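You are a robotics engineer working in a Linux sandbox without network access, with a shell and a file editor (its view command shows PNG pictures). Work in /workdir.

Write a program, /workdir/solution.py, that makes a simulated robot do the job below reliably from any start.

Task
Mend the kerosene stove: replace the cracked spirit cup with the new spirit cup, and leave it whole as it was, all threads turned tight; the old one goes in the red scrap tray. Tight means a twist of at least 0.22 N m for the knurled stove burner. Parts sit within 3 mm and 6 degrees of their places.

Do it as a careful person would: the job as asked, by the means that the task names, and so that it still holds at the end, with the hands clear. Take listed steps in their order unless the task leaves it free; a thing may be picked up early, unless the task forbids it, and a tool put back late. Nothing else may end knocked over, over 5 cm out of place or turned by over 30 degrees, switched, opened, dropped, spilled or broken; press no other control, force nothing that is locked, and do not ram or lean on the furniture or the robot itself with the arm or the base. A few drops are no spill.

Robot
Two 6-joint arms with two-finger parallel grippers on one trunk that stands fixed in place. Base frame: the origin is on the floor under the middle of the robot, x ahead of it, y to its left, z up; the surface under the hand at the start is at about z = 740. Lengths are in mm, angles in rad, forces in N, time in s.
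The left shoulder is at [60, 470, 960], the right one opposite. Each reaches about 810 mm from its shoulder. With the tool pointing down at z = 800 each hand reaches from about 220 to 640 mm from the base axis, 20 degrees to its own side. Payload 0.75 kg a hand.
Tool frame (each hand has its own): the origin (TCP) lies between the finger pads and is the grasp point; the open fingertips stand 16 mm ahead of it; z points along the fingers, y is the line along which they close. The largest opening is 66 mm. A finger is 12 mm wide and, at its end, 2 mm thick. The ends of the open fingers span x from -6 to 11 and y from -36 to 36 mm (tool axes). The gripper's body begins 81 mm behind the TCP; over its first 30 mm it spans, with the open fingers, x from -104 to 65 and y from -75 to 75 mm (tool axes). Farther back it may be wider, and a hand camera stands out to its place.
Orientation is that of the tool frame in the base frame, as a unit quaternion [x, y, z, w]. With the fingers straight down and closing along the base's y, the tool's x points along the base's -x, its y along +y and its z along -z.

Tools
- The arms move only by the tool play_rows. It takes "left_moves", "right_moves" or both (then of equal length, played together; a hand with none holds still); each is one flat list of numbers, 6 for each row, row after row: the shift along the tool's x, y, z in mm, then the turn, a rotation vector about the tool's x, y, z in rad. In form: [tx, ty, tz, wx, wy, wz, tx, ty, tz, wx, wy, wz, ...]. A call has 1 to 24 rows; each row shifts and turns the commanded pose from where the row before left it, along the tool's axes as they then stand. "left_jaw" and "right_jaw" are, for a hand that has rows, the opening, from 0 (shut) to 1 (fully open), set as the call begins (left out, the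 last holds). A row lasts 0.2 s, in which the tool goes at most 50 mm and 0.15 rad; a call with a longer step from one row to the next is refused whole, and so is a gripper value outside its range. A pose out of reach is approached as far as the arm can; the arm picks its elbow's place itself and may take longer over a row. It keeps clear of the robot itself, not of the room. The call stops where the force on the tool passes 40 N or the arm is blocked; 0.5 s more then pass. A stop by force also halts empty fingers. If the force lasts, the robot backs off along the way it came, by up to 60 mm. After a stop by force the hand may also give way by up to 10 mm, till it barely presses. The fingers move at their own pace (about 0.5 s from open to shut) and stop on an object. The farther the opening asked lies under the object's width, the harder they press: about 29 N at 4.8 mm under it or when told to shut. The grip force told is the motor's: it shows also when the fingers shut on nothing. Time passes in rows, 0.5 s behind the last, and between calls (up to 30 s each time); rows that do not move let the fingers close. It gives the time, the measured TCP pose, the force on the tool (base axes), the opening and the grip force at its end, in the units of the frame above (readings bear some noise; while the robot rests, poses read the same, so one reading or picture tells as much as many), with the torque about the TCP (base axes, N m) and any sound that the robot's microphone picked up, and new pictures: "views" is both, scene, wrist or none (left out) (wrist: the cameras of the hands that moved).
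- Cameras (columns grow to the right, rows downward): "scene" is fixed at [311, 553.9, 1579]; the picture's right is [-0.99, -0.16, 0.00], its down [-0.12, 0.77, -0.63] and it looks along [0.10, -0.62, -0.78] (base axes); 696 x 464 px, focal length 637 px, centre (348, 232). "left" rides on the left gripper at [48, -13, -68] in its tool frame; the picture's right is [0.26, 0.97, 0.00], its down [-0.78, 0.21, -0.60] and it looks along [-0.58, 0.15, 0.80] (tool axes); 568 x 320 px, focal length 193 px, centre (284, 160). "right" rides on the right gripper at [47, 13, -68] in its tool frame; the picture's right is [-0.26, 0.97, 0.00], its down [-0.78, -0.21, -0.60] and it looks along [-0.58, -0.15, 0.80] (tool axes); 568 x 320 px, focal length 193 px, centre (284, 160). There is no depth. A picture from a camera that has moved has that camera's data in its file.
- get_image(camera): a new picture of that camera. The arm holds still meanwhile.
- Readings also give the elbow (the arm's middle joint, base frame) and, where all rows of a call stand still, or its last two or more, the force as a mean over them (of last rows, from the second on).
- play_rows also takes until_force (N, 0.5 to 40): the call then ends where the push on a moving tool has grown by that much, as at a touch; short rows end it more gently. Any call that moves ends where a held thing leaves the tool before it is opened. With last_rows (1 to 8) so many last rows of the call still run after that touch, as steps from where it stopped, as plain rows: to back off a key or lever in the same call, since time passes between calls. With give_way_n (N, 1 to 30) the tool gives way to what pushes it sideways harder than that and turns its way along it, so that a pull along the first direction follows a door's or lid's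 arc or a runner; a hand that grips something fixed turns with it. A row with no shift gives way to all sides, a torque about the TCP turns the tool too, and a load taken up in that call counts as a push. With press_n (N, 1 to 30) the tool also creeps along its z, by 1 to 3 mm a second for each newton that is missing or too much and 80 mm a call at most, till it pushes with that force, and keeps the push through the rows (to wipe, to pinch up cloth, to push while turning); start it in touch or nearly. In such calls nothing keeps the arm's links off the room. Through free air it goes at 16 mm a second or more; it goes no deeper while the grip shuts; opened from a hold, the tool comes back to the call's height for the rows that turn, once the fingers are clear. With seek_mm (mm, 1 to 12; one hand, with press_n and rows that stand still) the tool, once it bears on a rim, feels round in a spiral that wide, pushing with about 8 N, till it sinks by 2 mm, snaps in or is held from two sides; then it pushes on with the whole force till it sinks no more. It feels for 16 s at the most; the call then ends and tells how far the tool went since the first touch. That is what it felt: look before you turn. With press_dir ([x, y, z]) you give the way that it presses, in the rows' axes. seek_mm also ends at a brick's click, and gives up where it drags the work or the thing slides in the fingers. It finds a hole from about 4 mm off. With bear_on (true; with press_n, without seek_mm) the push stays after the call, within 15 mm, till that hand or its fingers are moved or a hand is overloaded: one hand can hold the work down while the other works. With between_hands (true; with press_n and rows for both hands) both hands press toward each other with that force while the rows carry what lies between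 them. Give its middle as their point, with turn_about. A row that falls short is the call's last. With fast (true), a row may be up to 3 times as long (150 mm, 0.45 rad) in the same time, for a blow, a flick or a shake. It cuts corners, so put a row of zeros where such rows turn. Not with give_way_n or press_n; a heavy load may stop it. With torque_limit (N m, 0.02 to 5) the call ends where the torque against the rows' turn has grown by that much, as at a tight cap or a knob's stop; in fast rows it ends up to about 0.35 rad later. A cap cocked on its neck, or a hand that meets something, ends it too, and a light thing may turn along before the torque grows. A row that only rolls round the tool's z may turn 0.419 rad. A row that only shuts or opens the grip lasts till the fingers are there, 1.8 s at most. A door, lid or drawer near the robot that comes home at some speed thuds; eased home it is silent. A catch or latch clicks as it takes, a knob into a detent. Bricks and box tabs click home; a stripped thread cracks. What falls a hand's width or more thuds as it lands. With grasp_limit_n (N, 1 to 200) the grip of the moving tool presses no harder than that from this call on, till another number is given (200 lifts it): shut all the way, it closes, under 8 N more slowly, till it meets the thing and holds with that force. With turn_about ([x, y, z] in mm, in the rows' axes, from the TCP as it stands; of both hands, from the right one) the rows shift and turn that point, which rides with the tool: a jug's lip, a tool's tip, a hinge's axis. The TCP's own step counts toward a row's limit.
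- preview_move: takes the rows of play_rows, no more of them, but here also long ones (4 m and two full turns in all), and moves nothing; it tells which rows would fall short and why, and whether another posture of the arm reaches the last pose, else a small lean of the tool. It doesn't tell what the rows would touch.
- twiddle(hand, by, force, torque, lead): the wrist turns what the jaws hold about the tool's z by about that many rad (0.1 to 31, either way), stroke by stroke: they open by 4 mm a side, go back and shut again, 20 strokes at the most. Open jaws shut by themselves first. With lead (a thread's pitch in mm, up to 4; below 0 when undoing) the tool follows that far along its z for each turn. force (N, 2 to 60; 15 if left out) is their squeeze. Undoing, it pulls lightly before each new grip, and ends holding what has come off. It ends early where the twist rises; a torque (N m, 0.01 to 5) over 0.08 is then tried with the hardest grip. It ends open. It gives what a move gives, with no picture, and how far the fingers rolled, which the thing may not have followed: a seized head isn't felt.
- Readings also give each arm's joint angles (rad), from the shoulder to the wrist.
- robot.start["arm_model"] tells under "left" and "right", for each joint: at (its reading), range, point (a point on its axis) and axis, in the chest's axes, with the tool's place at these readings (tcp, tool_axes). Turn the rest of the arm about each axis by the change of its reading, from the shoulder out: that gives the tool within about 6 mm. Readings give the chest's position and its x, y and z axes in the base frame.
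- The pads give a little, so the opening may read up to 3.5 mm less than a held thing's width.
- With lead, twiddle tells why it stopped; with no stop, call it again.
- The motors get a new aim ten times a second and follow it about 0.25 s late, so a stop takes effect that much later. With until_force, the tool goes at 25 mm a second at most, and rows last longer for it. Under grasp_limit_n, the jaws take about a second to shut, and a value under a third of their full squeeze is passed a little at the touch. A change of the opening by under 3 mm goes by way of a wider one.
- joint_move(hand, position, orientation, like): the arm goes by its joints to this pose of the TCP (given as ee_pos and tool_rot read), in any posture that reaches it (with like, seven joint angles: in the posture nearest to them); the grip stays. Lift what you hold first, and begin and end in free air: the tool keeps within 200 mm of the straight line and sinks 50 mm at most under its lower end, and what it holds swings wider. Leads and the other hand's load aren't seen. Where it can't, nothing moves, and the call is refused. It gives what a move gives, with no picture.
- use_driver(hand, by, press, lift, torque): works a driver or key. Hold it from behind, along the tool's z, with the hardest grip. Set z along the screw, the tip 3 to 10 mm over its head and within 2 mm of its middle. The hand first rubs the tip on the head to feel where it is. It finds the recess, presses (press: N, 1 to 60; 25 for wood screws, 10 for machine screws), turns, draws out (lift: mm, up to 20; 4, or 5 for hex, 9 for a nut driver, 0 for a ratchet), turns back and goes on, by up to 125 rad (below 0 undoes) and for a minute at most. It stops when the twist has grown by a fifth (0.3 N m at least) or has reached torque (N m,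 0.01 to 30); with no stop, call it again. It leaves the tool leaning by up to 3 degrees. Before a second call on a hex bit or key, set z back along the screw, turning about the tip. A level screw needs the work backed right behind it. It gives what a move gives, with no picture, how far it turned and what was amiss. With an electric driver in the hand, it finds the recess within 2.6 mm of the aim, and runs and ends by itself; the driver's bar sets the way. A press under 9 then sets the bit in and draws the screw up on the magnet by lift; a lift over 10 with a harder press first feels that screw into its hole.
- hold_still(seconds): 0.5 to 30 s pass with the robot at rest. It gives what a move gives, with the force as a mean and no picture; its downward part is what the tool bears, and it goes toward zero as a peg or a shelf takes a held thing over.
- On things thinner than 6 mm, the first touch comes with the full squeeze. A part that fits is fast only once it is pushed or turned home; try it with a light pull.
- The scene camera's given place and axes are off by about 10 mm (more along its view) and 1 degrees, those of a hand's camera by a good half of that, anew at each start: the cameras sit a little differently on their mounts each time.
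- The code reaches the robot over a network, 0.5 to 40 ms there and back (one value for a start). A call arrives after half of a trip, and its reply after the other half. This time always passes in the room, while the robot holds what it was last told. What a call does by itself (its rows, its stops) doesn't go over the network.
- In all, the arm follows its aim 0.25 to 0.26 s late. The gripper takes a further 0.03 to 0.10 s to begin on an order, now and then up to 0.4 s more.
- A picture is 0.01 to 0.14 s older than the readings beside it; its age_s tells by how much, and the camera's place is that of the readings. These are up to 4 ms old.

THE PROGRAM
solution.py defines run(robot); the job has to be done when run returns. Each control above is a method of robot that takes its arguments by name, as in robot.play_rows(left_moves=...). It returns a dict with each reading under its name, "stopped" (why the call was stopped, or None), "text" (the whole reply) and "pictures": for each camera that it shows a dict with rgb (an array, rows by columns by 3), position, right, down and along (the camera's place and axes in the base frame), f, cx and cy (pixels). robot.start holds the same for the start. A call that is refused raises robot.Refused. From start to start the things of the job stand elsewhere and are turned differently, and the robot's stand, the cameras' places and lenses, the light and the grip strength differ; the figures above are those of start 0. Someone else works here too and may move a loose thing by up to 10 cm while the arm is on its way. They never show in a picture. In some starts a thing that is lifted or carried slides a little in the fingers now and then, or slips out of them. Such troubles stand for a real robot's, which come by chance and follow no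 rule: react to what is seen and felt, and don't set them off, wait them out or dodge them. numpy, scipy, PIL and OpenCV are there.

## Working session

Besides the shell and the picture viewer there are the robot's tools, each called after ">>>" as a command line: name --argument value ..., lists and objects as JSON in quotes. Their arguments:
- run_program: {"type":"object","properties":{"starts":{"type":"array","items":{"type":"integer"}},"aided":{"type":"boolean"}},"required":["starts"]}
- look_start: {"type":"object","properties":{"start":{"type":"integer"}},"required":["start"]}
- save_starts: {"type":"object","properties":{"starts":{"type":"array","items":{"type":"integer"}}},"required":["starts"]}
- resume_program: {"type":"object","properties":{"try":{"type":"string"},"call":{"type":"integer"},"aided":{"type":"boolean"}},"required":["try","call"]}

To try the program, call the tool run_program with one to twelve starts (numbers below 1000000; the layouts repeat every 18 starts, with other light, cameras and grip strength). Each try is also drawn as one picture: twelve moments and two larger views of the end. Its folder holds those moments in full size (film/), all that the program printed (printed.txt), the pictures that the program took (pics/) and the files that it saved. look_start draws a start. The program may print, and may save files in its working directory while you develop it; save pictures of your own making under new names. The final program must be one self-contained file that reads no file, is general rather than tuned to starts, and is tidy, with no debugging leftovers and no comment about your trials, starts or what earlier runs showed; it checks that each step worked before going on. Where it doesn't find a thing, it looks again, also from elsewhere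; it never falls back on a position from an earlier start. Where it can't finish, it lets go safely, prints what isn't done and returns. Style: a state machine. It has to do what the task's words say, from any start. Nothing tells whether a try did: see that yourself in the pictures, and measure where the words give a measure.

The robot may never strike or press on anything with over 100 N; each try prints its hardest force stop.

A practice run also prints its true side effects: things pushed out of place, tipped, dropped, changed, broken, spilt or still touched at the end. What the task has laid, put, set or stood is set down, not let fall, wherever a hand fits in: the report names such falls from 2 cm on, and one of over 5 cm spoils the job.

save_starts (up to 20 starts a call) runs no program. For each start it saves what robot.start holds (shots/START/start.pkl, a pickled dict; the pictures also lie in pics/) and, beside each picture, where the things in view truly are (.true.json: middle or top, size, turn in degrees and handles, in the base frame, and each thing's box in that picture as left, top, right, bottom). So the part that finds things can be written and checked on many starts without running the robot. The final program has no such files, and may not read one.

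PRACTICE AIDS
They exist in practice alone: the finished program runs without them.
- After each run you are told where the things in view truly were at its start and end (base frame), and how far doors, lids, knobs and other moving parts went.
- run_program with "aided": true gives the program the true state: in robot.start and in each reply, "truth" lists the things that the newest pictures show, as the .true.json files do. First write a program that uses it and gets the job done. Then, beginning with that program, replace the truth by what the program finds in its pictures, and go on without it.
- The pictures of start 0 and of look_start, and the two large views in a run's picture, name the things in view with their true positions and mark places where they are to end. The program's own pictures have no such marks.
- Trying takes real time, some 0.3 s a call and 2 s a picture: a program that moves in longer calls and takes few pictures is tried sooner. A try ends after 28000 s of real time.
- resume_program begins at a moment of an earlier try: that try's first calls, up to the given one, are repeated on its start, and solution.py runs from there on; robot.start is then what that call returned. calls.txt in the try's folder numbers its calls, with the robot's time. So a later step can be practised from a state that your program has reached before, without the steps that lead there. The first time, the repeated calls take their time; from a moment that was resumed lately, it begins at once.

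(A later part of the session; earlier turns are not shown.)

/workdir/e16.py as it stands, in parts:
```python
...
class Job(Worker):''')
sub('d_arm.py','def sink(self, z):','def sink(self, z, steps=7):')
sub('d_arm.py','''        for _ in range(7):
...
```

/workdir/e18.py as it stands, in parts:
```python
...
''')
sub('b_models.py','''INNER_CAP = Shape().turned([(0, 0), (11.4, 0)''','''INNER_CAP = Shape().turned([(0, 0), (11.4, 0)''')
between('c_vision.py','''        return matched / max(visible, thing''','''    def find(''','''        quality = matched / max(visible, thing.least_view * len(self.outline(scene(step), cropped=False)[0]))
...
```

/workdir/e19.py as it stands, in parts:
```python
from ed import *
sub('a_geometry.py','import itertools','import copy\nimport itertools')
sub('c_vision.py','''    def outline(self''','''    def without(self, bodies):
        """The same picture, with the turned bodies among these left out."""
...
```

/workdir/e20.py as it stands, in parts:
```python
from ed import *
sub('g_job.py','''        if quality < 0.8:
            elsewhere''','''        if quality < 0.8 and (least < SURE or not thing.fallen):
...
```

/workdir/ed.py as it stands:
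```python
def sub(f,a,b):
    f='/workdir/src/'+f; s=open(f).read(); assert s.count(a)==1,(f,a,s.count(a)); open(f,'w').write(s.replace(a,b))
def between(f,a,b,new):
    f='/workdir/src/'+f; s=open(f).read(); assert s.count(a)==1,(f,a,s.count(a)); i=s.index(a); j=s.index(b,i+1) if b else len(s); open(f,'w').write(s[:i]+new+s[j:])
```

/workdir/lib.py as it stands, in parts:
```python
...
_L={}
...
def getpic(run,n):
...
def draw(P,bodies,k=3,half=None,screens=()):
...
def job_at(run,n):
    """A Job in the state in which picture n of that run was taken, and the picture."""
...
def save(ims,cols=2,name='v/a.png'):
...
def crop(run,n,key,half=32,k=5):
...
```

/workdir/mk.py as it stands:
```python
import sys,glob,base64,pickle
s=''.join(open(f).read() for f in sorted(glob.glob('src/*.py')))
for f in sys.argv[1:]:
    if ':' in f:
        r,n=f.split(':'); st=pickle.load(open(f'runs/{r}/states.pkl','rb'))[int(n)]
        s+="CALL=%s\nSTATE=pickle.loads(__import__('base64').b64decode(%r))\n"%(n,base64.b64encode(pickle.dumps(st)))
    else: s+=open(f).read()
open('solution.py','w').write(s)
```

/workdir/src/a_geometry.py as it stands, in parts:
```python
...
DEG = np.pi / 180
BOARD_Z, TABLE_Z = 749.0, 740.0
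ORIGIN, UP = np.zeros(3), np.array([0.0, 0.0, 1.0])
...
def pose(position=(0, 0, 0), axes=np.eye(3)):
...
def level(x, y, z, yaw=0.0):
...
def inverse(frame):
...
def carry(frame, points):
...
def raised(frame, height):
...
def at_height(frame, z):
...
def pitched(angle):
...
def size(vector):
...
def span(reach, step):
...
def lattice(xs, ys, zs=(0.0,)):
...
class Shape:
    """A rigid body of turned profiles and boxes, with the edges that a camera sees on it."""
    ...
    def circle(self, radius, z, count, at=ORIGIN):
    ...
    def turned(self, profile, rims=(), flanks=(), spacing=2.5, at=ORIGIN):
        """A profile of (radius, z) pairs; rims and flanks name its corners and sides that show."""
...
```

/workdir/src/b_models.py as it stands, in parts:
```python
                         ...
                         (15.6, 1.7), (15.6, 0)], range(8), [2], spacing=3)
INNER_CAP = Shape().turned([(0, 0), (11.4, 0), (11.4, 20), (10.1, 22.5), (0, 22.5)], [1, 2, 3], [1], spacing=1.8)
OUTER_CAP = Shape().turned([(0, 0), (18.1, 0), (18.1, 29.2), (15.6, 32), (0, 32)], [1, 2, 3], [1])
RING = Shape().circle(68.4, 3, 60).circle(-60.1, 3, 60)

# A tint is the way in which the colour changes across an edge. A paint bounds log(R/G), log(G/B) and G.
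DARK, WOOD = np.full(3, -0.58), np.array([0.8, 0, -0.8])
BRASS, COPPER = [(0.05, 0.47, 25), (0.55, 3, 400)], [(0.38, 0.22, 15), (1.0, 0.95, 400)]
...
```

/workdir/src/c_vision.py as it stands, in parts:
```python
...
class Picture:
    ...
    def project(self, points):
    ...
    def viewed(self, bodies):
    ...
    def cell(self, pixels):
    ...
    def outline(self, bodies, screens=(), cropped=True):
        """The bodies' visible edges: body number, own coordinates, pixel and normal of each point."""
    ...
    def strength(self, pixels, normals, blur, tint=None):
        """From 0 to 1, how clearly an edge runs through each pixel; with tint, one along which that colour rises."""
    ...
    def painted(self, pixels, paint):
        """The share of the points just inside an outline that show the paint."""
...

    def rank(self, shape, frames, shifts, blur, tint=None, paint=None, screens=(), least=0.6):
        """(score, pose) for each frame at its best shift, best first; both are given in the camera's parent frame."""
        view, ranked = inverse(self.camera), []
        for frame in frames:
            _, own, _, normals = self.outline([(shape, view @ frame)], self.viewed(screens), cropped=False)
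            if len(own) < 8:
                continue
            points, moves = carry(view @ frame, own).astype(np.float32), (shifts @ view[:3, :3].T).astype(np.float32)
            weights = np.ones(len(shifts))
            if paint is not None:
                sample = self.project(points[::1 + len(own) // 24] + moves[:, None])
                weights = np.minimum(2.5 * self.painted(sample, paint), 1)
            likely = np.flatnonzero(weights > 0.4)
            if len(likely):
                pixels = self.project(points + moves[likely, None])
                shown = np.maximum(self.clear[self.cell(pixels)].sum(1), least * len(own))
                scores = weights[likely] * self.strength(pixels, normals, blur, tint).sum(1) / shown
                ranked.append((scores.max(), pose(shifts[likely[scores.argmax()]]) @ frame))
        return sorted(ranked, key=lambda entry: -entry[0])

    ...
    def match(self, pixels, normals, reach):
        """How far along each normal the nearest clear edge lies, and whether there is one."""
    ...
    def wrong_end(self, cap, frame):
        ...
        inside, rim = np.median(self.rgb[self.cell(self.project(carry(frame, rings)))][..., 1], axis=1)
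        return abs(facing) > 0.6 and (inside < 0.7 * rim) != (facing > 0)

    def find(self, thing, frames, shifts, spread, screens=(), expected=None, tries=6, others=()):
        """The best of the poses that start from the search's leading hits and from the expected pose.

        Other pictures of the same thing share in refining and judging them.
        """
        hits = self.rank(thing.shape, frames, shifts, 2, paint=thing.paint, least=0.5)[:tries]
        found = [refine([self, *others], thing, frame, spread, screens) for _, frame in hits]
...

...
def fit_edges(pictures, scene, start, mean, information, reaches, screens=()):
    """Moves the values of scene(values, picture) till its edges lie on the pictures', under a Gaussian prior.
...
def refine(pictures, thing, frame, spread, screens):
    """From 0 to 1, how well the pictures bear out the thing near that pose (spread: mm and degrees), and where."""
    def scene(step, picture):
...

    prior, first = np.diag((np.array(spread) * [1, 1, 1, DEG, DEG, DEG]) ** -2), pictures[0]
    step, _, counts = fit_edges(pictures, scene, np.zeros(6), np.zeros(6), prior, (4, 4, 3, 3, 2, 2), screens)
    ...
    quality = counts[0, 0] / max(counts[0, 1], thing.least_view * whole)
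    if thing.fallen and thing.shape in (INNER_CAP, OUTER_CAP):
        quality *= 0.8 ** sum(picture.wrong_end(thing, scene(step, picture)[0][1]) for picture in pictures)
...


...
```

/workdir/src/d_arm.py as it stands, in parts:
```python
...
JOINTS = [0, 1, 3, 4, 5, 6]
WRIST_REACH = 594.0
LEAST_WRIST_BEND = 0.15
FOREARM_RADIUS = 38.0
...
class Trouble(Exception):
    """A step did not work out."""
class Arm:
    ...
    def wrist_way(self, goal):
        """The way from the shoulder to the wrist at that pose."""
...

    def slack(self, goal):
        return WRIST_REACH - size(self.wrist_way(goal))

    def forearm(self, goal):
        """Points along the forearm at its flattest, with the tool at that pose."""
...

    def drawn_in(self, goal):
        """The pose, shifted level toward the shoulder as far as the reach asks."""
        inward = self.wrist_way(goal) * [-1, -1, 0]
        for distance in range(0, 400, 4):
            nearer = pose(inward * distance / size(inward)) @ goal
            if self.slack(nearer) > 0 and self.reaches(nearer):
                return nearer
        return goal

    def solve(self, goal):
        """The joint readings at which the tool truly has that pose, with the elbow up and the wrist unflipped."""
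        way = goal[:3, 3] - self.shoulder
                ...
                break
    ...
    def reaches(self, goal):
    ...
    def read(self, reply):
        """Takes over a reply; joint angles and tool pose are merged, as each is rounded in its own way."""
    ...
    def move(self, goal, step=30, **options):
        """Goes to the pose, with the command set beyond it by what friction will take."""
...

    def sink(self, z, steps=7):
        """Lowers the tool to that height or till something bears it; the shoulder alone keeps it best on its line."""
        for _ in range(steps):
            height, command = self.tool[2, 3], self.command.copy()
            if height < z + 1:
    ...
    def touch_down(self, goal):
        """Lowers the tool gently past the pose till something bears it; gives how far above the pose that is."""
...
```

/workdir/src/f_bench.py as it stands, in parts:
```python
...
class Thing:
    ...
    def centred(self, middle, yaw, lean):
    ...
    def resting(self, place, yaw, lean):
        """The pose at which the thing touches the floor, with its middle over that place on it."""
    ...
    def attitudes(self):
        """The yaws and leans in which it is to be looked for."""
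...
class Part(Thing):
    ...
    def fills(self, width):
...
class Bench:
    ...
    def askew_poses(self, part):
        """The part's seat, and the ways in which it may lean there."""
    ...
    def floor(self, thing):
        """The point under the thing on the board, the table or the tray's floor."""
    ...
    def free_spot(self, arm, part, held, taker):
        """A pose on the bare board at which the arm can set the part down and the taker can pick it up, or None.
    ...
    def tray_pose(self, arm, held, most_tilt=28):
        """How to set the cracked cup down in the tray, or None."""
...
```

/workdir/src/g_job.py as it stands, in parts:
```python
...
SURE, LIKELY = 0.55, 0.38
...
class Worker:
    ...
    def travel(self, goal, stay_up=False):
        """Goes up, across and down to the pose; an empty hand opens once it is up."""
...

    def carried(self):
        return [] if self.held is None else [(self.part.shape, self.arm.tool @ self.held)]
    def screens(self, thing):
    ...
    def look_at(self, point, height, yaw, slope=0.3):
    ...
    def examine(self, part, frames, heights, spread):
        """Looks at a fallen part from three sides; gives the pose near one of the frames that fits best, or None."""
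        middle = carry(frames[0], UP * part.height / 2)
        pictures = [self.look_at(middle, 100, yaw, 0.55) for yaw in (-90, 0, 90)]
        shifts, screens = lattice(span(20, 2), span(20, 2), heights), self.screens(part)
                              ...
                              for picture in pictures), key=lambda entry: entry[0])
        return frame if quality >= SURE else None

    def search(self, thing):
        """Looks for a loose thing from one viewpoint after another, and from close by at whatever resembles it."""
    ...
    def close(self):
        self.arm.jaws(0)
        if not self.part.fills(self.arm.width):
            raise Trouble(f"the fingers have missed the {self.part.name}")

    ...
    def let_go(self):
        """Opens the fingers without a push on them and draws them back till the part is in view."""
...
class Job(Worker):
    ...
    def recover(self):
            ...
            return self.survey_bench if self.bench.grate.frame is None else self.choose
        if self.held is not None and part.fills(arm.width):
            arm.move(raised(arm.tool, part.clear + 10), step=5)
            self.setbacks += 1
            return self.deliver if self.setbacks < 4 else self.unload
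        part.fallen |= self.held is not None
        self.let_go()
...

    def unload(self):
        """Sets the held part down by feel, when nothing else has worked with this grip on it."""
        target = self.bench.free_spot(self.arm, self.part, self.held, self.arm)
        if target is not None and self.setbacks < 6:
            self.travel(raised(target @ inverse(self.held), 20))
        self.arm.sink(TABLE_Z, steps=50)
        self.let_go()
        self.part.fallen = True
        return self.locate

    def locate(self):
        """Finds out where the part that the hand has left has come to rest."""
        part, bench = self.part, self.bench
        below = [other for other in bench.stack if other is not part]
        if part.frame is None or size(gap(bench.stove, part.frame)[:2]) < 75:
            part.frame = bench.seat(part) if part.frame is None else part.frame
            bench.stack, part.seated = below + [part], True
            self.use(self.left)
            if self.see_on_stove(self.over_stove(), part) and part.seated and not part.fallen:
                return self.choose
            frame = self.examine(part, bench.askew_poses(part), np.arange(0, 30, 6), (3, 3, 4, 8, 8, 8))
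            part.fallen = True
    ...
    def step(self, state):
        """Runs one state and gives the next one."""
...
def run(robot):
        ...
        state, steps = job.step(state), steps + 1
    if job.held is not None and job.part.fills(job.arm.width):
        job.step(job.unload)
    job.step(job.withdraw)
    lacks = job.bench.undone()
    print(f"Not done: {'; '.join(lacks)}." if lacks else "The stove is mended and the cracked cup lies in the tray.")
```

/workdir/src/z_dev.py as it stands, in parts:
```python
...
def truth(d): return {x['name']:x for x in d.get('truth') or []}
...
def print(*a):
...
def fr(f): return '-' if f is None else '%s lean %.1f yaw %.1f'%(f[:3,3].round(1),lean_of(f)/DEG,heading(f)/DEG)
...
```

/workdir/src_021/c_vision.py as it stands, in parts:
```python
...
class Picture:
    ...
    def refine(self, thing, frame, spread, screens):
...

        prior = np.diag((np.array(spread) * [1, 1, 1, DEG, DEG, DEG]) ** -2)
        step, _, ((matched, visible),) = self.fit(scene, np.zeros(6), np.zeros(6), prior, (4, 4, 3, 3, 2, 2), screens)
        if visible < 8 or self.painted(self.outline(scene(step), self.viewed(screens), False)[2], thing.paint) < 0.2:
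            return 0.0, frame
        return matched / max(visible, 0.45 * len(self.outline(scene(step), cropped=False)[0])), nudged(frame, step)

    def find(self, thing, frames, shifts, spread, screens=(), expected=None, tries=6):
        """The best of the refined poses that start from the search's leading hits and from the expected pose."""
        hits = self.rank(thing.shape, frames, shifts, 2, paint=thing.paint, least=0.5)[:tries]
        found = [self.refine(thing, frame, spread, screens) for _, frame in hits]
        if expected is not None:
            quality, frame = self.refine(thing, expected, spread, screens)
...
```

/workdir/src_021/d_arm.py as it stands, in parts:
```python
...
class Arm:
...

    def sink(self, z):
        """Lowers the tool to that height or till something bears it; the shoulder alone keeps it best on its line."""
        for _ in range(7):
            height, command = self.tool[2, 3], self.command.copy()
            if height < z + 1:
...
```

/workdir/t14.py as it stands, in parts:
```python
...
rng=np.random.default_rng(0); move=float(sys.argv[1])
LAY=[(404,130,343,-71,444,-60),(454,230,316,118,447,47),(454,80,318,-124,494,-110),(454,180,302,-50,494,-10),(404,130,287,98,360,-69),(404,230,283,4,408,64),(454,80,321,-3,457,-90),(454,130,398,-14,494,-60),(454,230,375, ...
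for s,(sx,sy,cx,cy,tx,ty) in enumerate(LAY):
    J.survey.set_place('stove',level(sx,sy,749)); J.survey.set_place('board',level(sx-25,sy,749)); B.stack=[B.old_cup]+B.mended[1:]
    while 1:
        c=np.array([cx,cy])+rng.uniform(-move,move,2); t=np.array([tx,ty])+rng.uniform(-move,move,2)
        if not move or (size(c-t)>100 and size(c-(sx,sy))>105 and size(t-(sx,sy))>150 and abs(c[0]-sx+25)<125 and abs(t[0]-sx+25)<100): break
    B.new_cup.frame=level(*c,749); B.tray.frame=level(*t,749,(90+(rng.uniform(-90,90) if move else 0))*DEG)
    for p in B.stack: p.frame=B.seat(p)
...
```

```bash
cd /workdir; cat > t21.py <<'E'
from lib import *
ims=[crop('024_start10',n,'outer cap',half=36,k=4) for n in (114,116,118,111)]+[crop('024_start16',n,'inner cap',half=36,k=4) for n in (123,126,128,130)]
save([i for i in ims if i is not None],4)
for n in (114,116,118):
    J,P=job_at('024_start10',n); cap=J.bench.mended[4]; frame=inverse(P.camera)@level(445.7,330.7,781.4)@pitched(179.2*DEG)
    facing = frame[:3, 2] @ frame[:3, 3] / size(frame[:3, 3])
    rings = [Shape().circle(share * cap.radius, cap.height * (facing < 0), 24).points for share in (.3,0.5,.7,.8, 0.9,.95)]
    print(facing,np.median(P.rgb[P.cell(P.project(carry(frame, rings)))][..., 1], axis=1))
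E
python3 t21.py
```

```text
0.9083946545384394 [ 27.5   29.17  32.51  45.81 128.43 156.51]
0.907779942205521 [ 54.29  69.06  76.13  85.21 113.53 140.21]
0.8999045752590096 [70.68 67.59 61.47 59.92 84.38 98.17]
```

View /workdir/v/a.png

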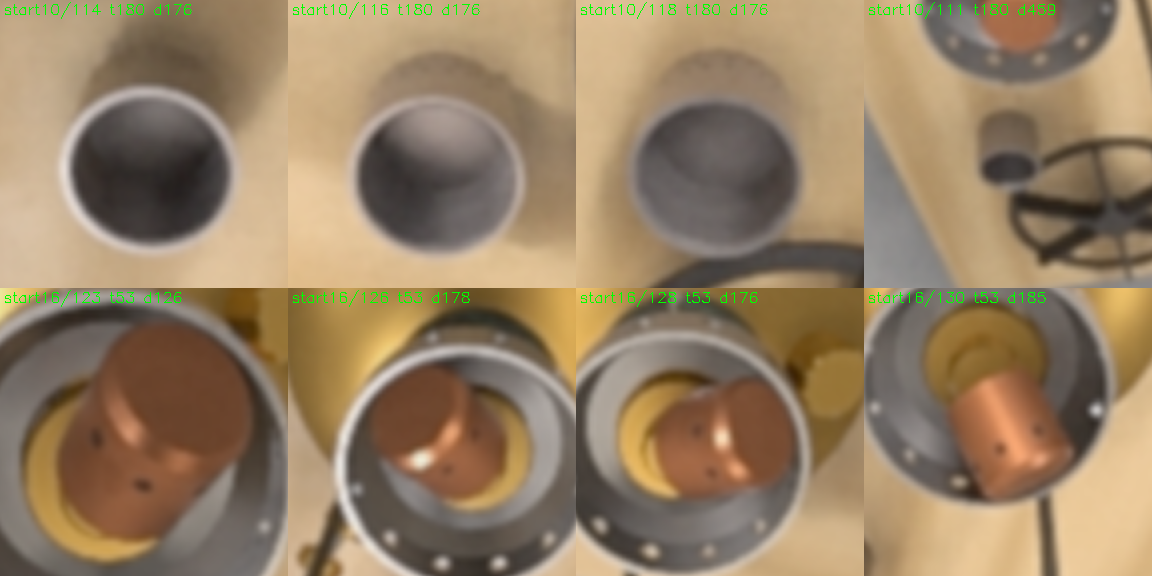

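```bash
cd /workdir; cp -r src src_024; cat > e21.py <<'E'
from ed import *
sub('d_arm.py','''WRIST_REACH = 594.0
''','''WRIST_REACH, WRIST_AHEAD, WRIST_APART = 594.0, 145.0, 190.0
''')
between('d_arm.py','''    def slack(self, goal):''','''    def forearm(''','''    def body_room(self, goal):
        """How much nearer to the robot's chest or shoulder the wrist might come than at that pose."""
        way = self.wrist_way(goal)
        return min(way[0] - WRIST_AHEAD, size(way[:2]) - WRIST_APART)

    def slack(self, goal):
        """How far the pose lies inside the arm's working range."""
        return min(WRIST_REACH - size(self.wrist_way(goal)), self.body_room(goal))

''')
between('d_arm.py','''    def drawn_in(self, goal):''','''    def solve(''','''    def drawn_in(self, goal):
        """The pose, shifted level till it lies in the arm's working range."""
        shifted = goal
        for _ in range(100):
            if self.slack(shifted) > 0 and self.reaches(shifted):
                return shifted
            inward = self.wrist_way(shifted) * [-1, -1, 0] if self.body_room(shifted) > 0 else np.array([1.0, 0, 0])
            shifted = pose(4 * inward / size(inward)) @ shifted
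        return goal

''')
sub('d_arm.py','''    def sink(self, z, steps=7):''','''    def sink(self, z):''')
sub('d_arm.py','''        for _ in range(steps):
            height''','''        for _ in range(7):
            height''')
between('g_job.py','''    def unload(self):''','''    def locate(''','''    def unload(self):
        """Takes the held part over a free spot, when nothing else has worked with this grip on it."""
        target = self.bench.free_spot(self.arm, self.part, self.held, self.arm)
        if target is not None:
            self.travel(raised(target @ inverse(self.held), 20))
        return self.set_down

    def set_down(self):
        """Lowers the held part by feel till something bears it, and lets go."""
        tool = self.arm.tool
        for z in np.arange(tool[2, 3], TABLE_Z, -15):
            if self.arm.touch_down(at_height(tool, z)) > -6:
                break
        self.let_go()
        self.part.fallen = True
        return self.locate

''')
sub('g_job.py','''        if self.held is not None and part.fills(arm.width):
            arm.move(raised(arm.tool, part.clear + 10), step=5)
            self.setbacks += 1
            return self.deliver if self.setbacks < 4 else self.unload
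''','''        if self.holding():
            self.setbacks += 1
            if self.setbacks >= 6:
                return self.set_down
            arm.move(raised(arm.tool, part.clear + 10), step=5)
            return self.deliver if self.setbacks < 4 else self.unload
''')
sub('g_job.py','''    def carried(self):''','''    def holding(self):
        return self.held is not None and self.part.fills(self.arm.width)

    def carried(self):''')
sub('g_job.py','''        if not self.part.fills(self.arm.width):
            raise Trouble(f"the {self.part.name} has slipped")''','''        if not self.holding():
            raise Trouble(f"the {self.part.name} has slipped")''')
sub('g_job.py','''    if job.held is not None and job.part.fills(job.arm.width):
        job.step(job.unload)
    job.step(job.withdraw)
''','''    for state in [job.unload, job.set_down] * job.holding() + [job.withdraw]:
        job.step(state)
''')
sub('b_models.py' if 'INNER_CAP = ' in open('src/b_models.py').read() else 'a_geometry.py','''INNER_CAP = Shape().turned([(0, 0), (11.4, 0), (11.4, 20), (10.1, 22.5), (0, 22.5)], [1, 2, 3], [1], spacing=1.8)
OUTER_CAP = Shape().turned([(0, 0), (18.1, 0), (18.1, 29.2), (15.6, 32), (0, 32)], [1, 2, 3], [1])''','''INNER_CAP = Shape().turned([(0, 0), (11.4, 0), (11.4, 20), (10.1, 22.5), (0, 22.5)], [1, 2, 3], [1], spacing=1.8)
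OUTER_CAP = Shape().turned([(0, 0), (16.3, 0), (18.1, 0), (18.1, 29.2), (15.6, 32), (0, 32)], [1, 2, 3, 4], [2])''')
E
python3 e21.py; cat > t22.py <<'E'
from lib import *
import time
def ex(run,ns,k,frames=None,heights=[0],spread=(3,3,1,2,2,10),true=None):
    JP=[job_at(run,n) for n in ns]; J=JP[0][0]; Ps=[p for _,p in JP]; part=J.bench.mended[k]; part.fallen=True
    it=iter(Ps); J.look_at=lambda *a:next(it)
    if frames is None: frames=[part.resting(J.bench.floor(part),*a) for a in part.attitudes()]
    else: frames=J.bench.askew_poses(part)
    t=time.time(); f=J.examine(part,frames,heights,spread); print(time.time()-t)
    ims=[]
    if true is not None:
        b=max((refine(Ps,part,part.centred(true[0],y*DEG,true[1]*DEG),spread,J.screens(part)) for y in range(0,360,15)),key=lambda e:e[0]); print('true',b[0],fr(b[1])); f=b[1]
    return [draw(P,P.viewed([(part.shape,f)]),k=4,half=40,screens=P.viewed(J.screens(part))) for P in Ps] if f is not None else []
ims=ex('024_start10',(114,116,118),4)+ex('024_start16',(126,128,130),3,1,np.arange(0,30,6),(3,3,4,8,8,8),((444,188,890),53))
save(ims,3)
E
python3 t22.py
```

```text
    find 114 outer cap 20 q 0.57 [445.9 330.6 781.2] lean 179.5 yaw 0.0
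    find 116 outer cap 20 q 0.57 [445.9 330.6 781.2] lean 179.5 yaw 0.0
    find 118 outer cap 20 q 0.57 [445.9 330.6 781.2] lean 179.5 yaw 0.0
2.99878191947937
    find 126 inner cap 119 q 0.30 [439.5 196.1 907.9] lean 110.5 yaw -27.3
    find 128 inner cap 119 q 0.45 [450.1 183.1 881. ] lean 38.1 yaw 143.7
    find 130 inner cap 119 q 0.48 [436.2 182.4 882.9] lean 75.0 yaw 35.5
10.01148533821106
true 0.6598639455782312 [451.2 181.  884.2] lean 50.9 yaw 139.0
```

View /workdir/v/a.png

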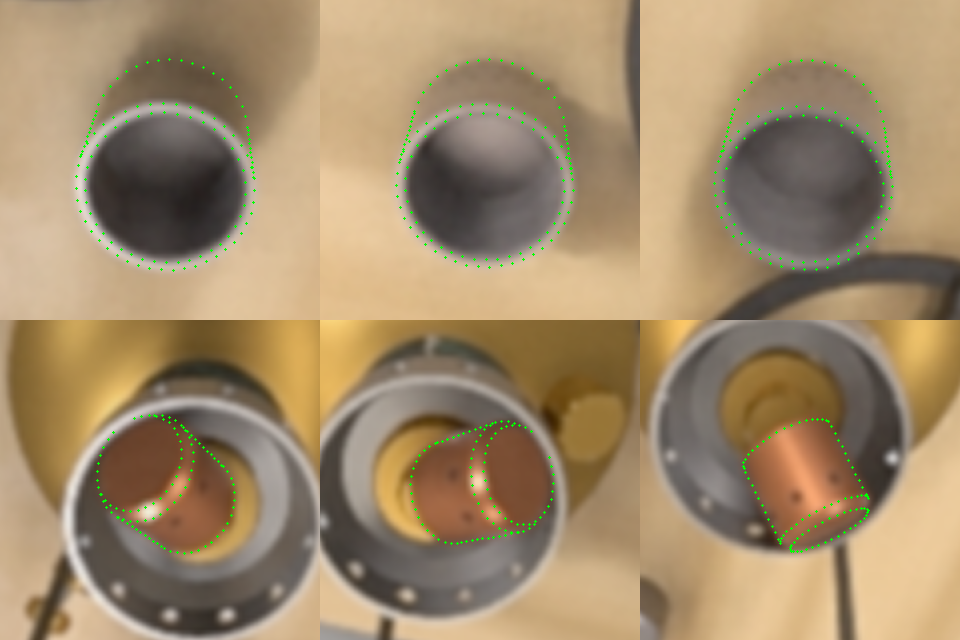

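```bash
cd /workdir; cat > e22.py <<'E'
from ed import *
between('c_vision.py','''    def rank(self''','''    def search(self''','''    def scores(self, shape, frame, shifts, blur, tint=None, paint=None, screens=(), least=0.6):
        """How clearly the body's edges show at each shift of the frame; both are given in the camera's parent frame."""
        view, scores = inverse(self.camera), np.zeros(len(shifts))
        _, own, _, normals = self.outline([(shape, view @ frame)], self.viewed(screens), cropped=False)
        if len(own) < 8:
            return scores
        points, moves = carry(view @ frame, own).astype(np.float32), (shifts @ view[:3, :3].T).astype(np.float32)
        weights = np.ones(len(shifts))
        if paint is not None:
            sample = self.project(points[::1 + len(own) // 24] + moves[:, None])
            weights = np.minimum(2.5 * self.painted(sample, paint), 1)
        likely = weights > 0.4
        pixels = self.project(points + moves[likely, None])
        shown = np.maximum(self.clear[self.cell(pixels)].sum(1), least * len(own))
        scores[likely] = weights[likely] * self.strength(pixels, normals, blur, tint).sum(1) / shown
        return scores

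    def rank(self, shape, frames, shifts, blur, tint=None, others=(), **options):
        """(score, pose) for each frame at its best shift in this and the other pictures, best first."""
        ranked = []
        for frame in frames:
            scores = sum(picture.scores(shape, frame, shifts, blur, tint, **options) for picture in (self, *others))
            if scores.any():
                ranked.append((scores.max(), pose(shifts[scores.argmax()]) @ frame))
        return sorted(ranked, key=lambda entry: -entry[0])

''')
sub('c_vision.py','''2, paint=thing.paint, least=0.5)[:tries]''','''2, others=others, paint=thing.paint, least=0.5)[:tries]''')
sub('c_vision.py','''share in refining and judging them''','''share in finding and judging them''')
between('g_job.py','''        pictures = [self.look_at(middle, 100''','''        return frame if quality >= SURE else None''','''        picture, *others = [self.look_at(middle, 100, yaw, 0.55) for yaw in (-90, 0, 90)]
        shifts = lattice(span(20, 2), span(20, 2), heights)
        quality, frame = picture.find(part, frames, shifts, spread, self.screens(part), frames[0], 16, others)
''')
sub('g_job.py','np.arange(0, 30, 6), (3, 3, 4','np.arange(0, 30, 4), (3, 3, 4')
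between('c_vision.py','''    prior, first = np.diag(''','''    if thing.fallen and thing.shape''','''    prior = np.diag((np.array(spread) * [1, 1, 1, DEG, DEG, DEG]) ** -2)
    step, _, counts = fit_edges(pictures, scene, np.zeros(6), np.zeros(6), prior, (4, 4, 3, 3, 2, 2), screens)
    (matched, visible), whole, painted = counts[0], 0, False
    for picture in pictures:
        pixels = picture.outline(scene(step, picture), picture.viewed(screens), cropped=False)[2]
        painted |= len(pixels) >= 8 and picture.painted(pixels, thing.paint) >= 0.2
        whole += len(picture.outline(scene(step, picture), cropped=False)[2])
    if visible < 8 or not painted:
        return 0.0, frame
    quality = matched / max(visible, thing.least_view * whole)
''')
E
python3 e22.py; python3 t22.py; cat > t23.py <<'E'
from lib import *
import re
for d in sorted(glob.glob('runs/02[234]*')):
    run=d[5:]
    for l in open(d+'/dbg.txt'):
        m=re.match(r'\s+find (\d+) (inner|outer) cap (\d+) q (\S+) \[(.*)\] lean (\S+) yaw (\S+)',l)
        if not m or float(m[4])<.55 or m[3]=='29': continue
        n=int(m[1]); P=getpic(run,n); t=[v for k,v in P.truth.items() if m[2]+' cap' in k]
        if not t or abs(t[0].get('tilt',0)-float(m[6]))>10: continue
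        r,h=(11.4,22.5) if m[2]=='inner' else (18.1,32)
        w=level(*map(float,m[5].split()),float(m[7])*DEG)@pitched(float(m[6])*DEG)
        if size(carry(w,UP*h/2)-t[0]['centre'])>25: continue
        frame=inverse(P.camera)@w; facing = frame[:3, 2] @ frame[:3, 3] / size(frame[:3, 3])
        if abs(facing)<.6: continue
        v=np.median(P.rgb[P.cell(P.project(carry(frame,[Shape().circle(s*r,h*(facing<0),24).points for s in (.5,.6,.9,.95)])))][...,1],axis=1)
        print(m[2],'open' if facing>0 else 'closed','%.2f %.2f'%(v[0]/v[2],v[1]/v[3]),run,n,'%.0f'%size(frame[:3,3]))
    import lib; lib._L.clear()
E
python3 t23.py > v/ends.txt; for c in inner outer; do grep "$c open" v/ends.txt | sort -k4 -n | tail -6; grep -c "$c closed" v/ends.txt;  grep "$c closed" v/ends.txt | sort -k4 -n | head -12; done
```

```text
    find 114 outer cap 20 q 0.57 [445.9 330.6 781.2] lean 179.5 yaw 0.0
1.8214588165283203
    find 126 inner cap 119 q 0.50 [451.3 181.  884.1] lean 50.9 yaw 139.2
8.400705575942993
true 0.6598639455782312 [451.2 181.  884.2] lean 50.9 yaw 139.0
62
inner closed 0.85 0.80 024_start13 559 148
inner closed 0.97 0.95 024_start3 111 199
inner closed 0.97 0.96 023_start8 434 326
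inner closed 0.98 0.98 023_start8 440 140
inner closed 1.00 0.98 023_start8 416 141
inner closed 1.03 0.98 023_start8 81 129
inner closed 1.00 1.00 024_start3 85 200
inner closed 1.06 1.00 024_start3 128 143
inner closed 1.03 1.01 024_start3 478 152
inner closed 1.06 1.08 023_start10 73 130
inner closed 1.10 1.08 024_start20 665 148
inner closed 1.06 1.10 024_start7 180 188
outer open 0.30 0.27 024_start10 161 381
outer open 0.51 0.45 024_start10 121 388
outer open 0.48 0.50 024_start10 220 449
outer open 0.50 0.50 024_start10 111 450
outer open 0.70 0.73 024_start10 250 289
outer open 0.69 0.76 024_start10 141 290
59
outer closed 1.10 1.07 024_start19 114 142
outer closed 1.17 1.18 024_start13 128 156
outer closed 1.17 1.19 023_start6 49 151
outer closed 1.14 1.21 024_start20 695 160
outer closed 1.10 1.22 023_start8 54 140
outer closed 1.12 1.23 023_start10 53 138
outer closed 1.16 1.25 024_start20 109 147
outer closed 1.17 1.26 024_start7 109 193
outer closed 1.18 1.26 024_start3 61 152
outer closed 1.23 1.26 024_start20 64 193
outer closed 1.16 1.27 024_start13 111 206
outer closed 1.16 1.28 023_start8 469 151
```

```bash
cd /workdir; sed -i 's/abs(facing)<.6/abs(facing)<.2/; s/runs\/02\[234\]\*/runs\/024_start1[34]/' t23.py; python3 t23.py | grep 'inner open'; cat > e23.py <<'E'
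from ed import *
sub('c_vision.py','(inside < 0.7 * rim)','(inside < HOLLOW_SHADE[cap.shape] * rim)')
sub('c_vision.py','thing.shape in (INNER_CAP, OUTER_CAP)','thing.shape in HOLLOW_SHADE')
sub('b_models.py','''
# A tint is the way''','''
# Inside its rim, a cap's open end shows less than this share of the rim's brightness.
HOLLOW_SHADE = {INNER_CAP: 0.62, OUTER_CAP: 0.92}

# A tint is the way''')
E
python3 e23.py; python3 t22.py; cat t17.py | head -30; time python3 t14.py 80 | cut -c1-200
```

```text
inner open 0.87 0.79 024_start13 158 379
inner open 0.40 0.39 024_start13 161 189
inner open 0.59 0.65 024_start14 116 174
    find 114 outer cap 20 q 0.71 [445.9 330.6 781.2] lean 179.5 yaw 0.0
1.5945229530334473
    find 126 inner cap 119 q 0.63 [451.3 181.  884.1] lean 50.9 yaw 139.2
8.608123064041138
true 0.6598639455782312 [451.2 181.  884.2] lean 50.9 yaw 139.0
from lib import *
print(np.arcsin((pointing_down(0,0,0,1)@pitched(.3))[2,0]))
for r,n0,key,m in (('023_start6',82,'inner',3),('023_start10',165,'burner',3),('023_start16',44,'outer',2),('023_start7',53,'outer',2),('021_start14',168,'burner',3),('023_start8',434,'inner',2),('023_start8',245,'burner',2),('023_start8',359,'collar',2)):
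    for n in [n for n in sorted(load(r)[1]) if n0<=n<n0+25 and crop(r,n,key) is not None][:m]:
        J,P=job_at(r,n); p=[t for t in J.bench.things if key in t.name][0]; p.fallen=True; p.frame=None; t=time.time()
        J.spot(P,p,LIKELY); print(r,n,'%.0fs'%(time.time()-t),p.frame is not None and p.middle.round(),[(v['centre'],v.get('tilt')) for k,v in P.truth.items() if key in k])
0 (404, 130) [ 268. -131.] [471. -36.] scrap right via [264.  73.] right 0 tool 0 cup 0 [-8.  4.] | left 12 [264. 133.] left 0 1s
1 (454, 230) [340. 148.] [429. -11.] scrap left tool 6 cup 6 [0. 0.] | left 0 1s
2 (454, 80) [ 387. -147.] [ 505. -139.] scrap right via [314.  47.] right 0 tool 0 cup 0 [0. 0.] | right 0 [314.  47.] left 0 1s
3 (454, 180) [315. -82.] [522. -58.] scrap right via [314.  51.] right 0 tool 6 cup 6 [8. 4.] | left 6 1s
4 (404, 130) [277. 171.] [360. -81.] scrap left tool 12 cup 12 [-0.  0.] | left 0 1s
5 (404, 230) [283.   9.] [454.  50.] scrap left tool 0 cup 0 [-0.  0.] | left 0 1sTraceback (most recent call last):
  File "/workdir/t14.py", line 20, in <module>
    p.frame=B.free_spot(J.left,p,h,a); a,tool=B.taker(p,J.left,J.right); h=inverse(tool)@p.frame; out.append(f'via {p.frame[:2,3].round()} {a.side} {ln(tool)}')
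                                              ~~~~~~~^^^^^^^^^^^^^^^^^^
  File "<string>", line 1172, in taker
TypeError: 'NoneType' object is not subscriptable

real	0m5.720s
user	0m5.690s
sys	0m0.219s
```

```bash
cd /workdir; sed -n 12,40p t14.py; sed -i 's/^    B.new_cup.frame=level/    if len(sys.argv)>2: print(c,t)\n    B.new_cup.frame=level/' t14.py; python3 t14.py 80 v 2>&1 | tail -9 | head -3
```

```text
    B.new_cup.frame=level(*c,749); B.tray.frame=level(*t,749,(90+(rng.uniform(-90,90) if move else 0))*DEG)
    for p in B.stack: p.frame=B.seat(p)
    out=[]; t0=time.time(); ln=lambda t:round(180-lean_of(t)/DEG)
    try:
        for p in B.stack[:0:-1]:
            B.stack.pop(); p.frame=B.free_spot(J.left,p,inverse(p.grip()),J.left)
        p=B.stack.pop(); a=B.scrapper(J.left,J.right); h=inverse(p.grip()); out.append('scrap '+a.side)
        if a is J.right:
            p.frame=B.free_spot(J.left,p,h,a); a,tool=B.taker(p,J.left,J.right); h=inverse(tool)@p.frame; out.append(f'via {p.frame[:2,3].round()} {a.side} {ln(tool)}')
        tool=B.tray_pose(a,h); p.frame=tool@h; out.append(f'tool {ln(tool)} cup {180-ln(p.frame)} {carry(inverse(B.tray.frame),p.middle)[:2].round()} |')
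        p=B.new_cup
        for _ in range(5):
            a,tool=B.taker(p,J.left,J.right); h=inverse(tool)@p.frame; out.append(f'{a.side} {ln(tool)}')
            if B.can_fit(a,p,h): break
            p.frame=B.free_spot(a,p,h,J.left); out.append(p.frame[:2,3].round())
        B.stack=[p]
        for p in B.mended[1:]:
            a,tool=B.taker(p,J.left,J.right); h=inverse(tool)@p.frame; B.stack.append(p)
            if not B.can_fit(a,p,h): out.append('NOFIT '+p.name)
    except Trouble as e: out.append('!!! %s'%e)
    print(s,(sx,sy),c.round(),t.round(),*out,'%.0fs'%(time.time()-t0))
[282.59   8.69] [453.73  50.34]
5 (404, 230) [283.   9.] [454.  50.] scrap left tool 0 cup 0 [-0.  0.] | left 0 1s
[311.84  65.96] [383.48 -52.88]
```

```bash
cd /workdir; sed -i 's/INNER_CAP: 0.62/INNER_CAP: 0.65/' src/b_models.py; python3 t22.py | grep find; python3 - <<'E'
s=open('t14.py').read()
s=s.replace("for s,(sx,sy,cx,cy,tx,ty) in enumerate(LAY):","for s,(sx,sy,cx,cy,tx,ty) in enumerate(LAY*int(sys.argv[2])):")
s=s.replace("c=np.array([cx,cy])+rng.uniform(-move,move,2); t=np.array([tx,ty])+rng.uniform(-move,move,2)","an=rng.uniform(0,6.28); d=rng.uniform(.3,1)*move*np.array([np.cos(an),np.sin(an)]); w=rng.random()<.5; c=np.array([cx,cy])+d*w; t=np.array([tx,ty])+d*(not w)")
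s=s.replace("    if len(sys.argv)>2: print(c,t)\n","")
s=s.replace("size(c-t)>100 and size(c-(sx,sy))>105 and size(t-(sx,sy))>150 and abs(c[0]-sx+25)<125 and abs(t[0]-sx+25)<100","size(c-t)>90 and size(c-(sx,sy))>100 and size(t-(sx,sy))>140 and abs(c[0]-sx+25)<135 and abs(t[0]-sx+25)<130")
s=s.replace("rng.uniform(-90,90) if move","rng.uniform(-30,30)*(not w) if move")
s=s.replace("        if a is J.right:\n","        if a is J.right and B.tray_pose(J.left,h) is not None and B.free_spot(J.left,p,h,a) is None: a=J.left; out.append('no spot')\n        if a is J.right:\n")
s=s.replace("except Trouble as e","except (Trouble,TypeError) as e")
open('t14.py','w').write(s)
E
time python3 t14.py 100 12 > v/mc.txt; grep -c . v/mc.txt; grep '!!!\|NOFIT\|no spot' v/mc.txt | cut -c1-200
```

```text
    find 114 outer cap 20 q 0.71 [445.9 330.6 781.2] lean 179.5 yaw 0.0
    find 126 inner cap 119 q 0.63 [451.3 181.  884.1] lean 50.9 yaw 139.2
216
real	2m49.695s
user	2m43.185s
sys	0m5.668s
```

```bash
cd /workdir; echo >> src/g_job.py; python3 mk.py; python3 -c "import solution"
```

```text
(no output)
```

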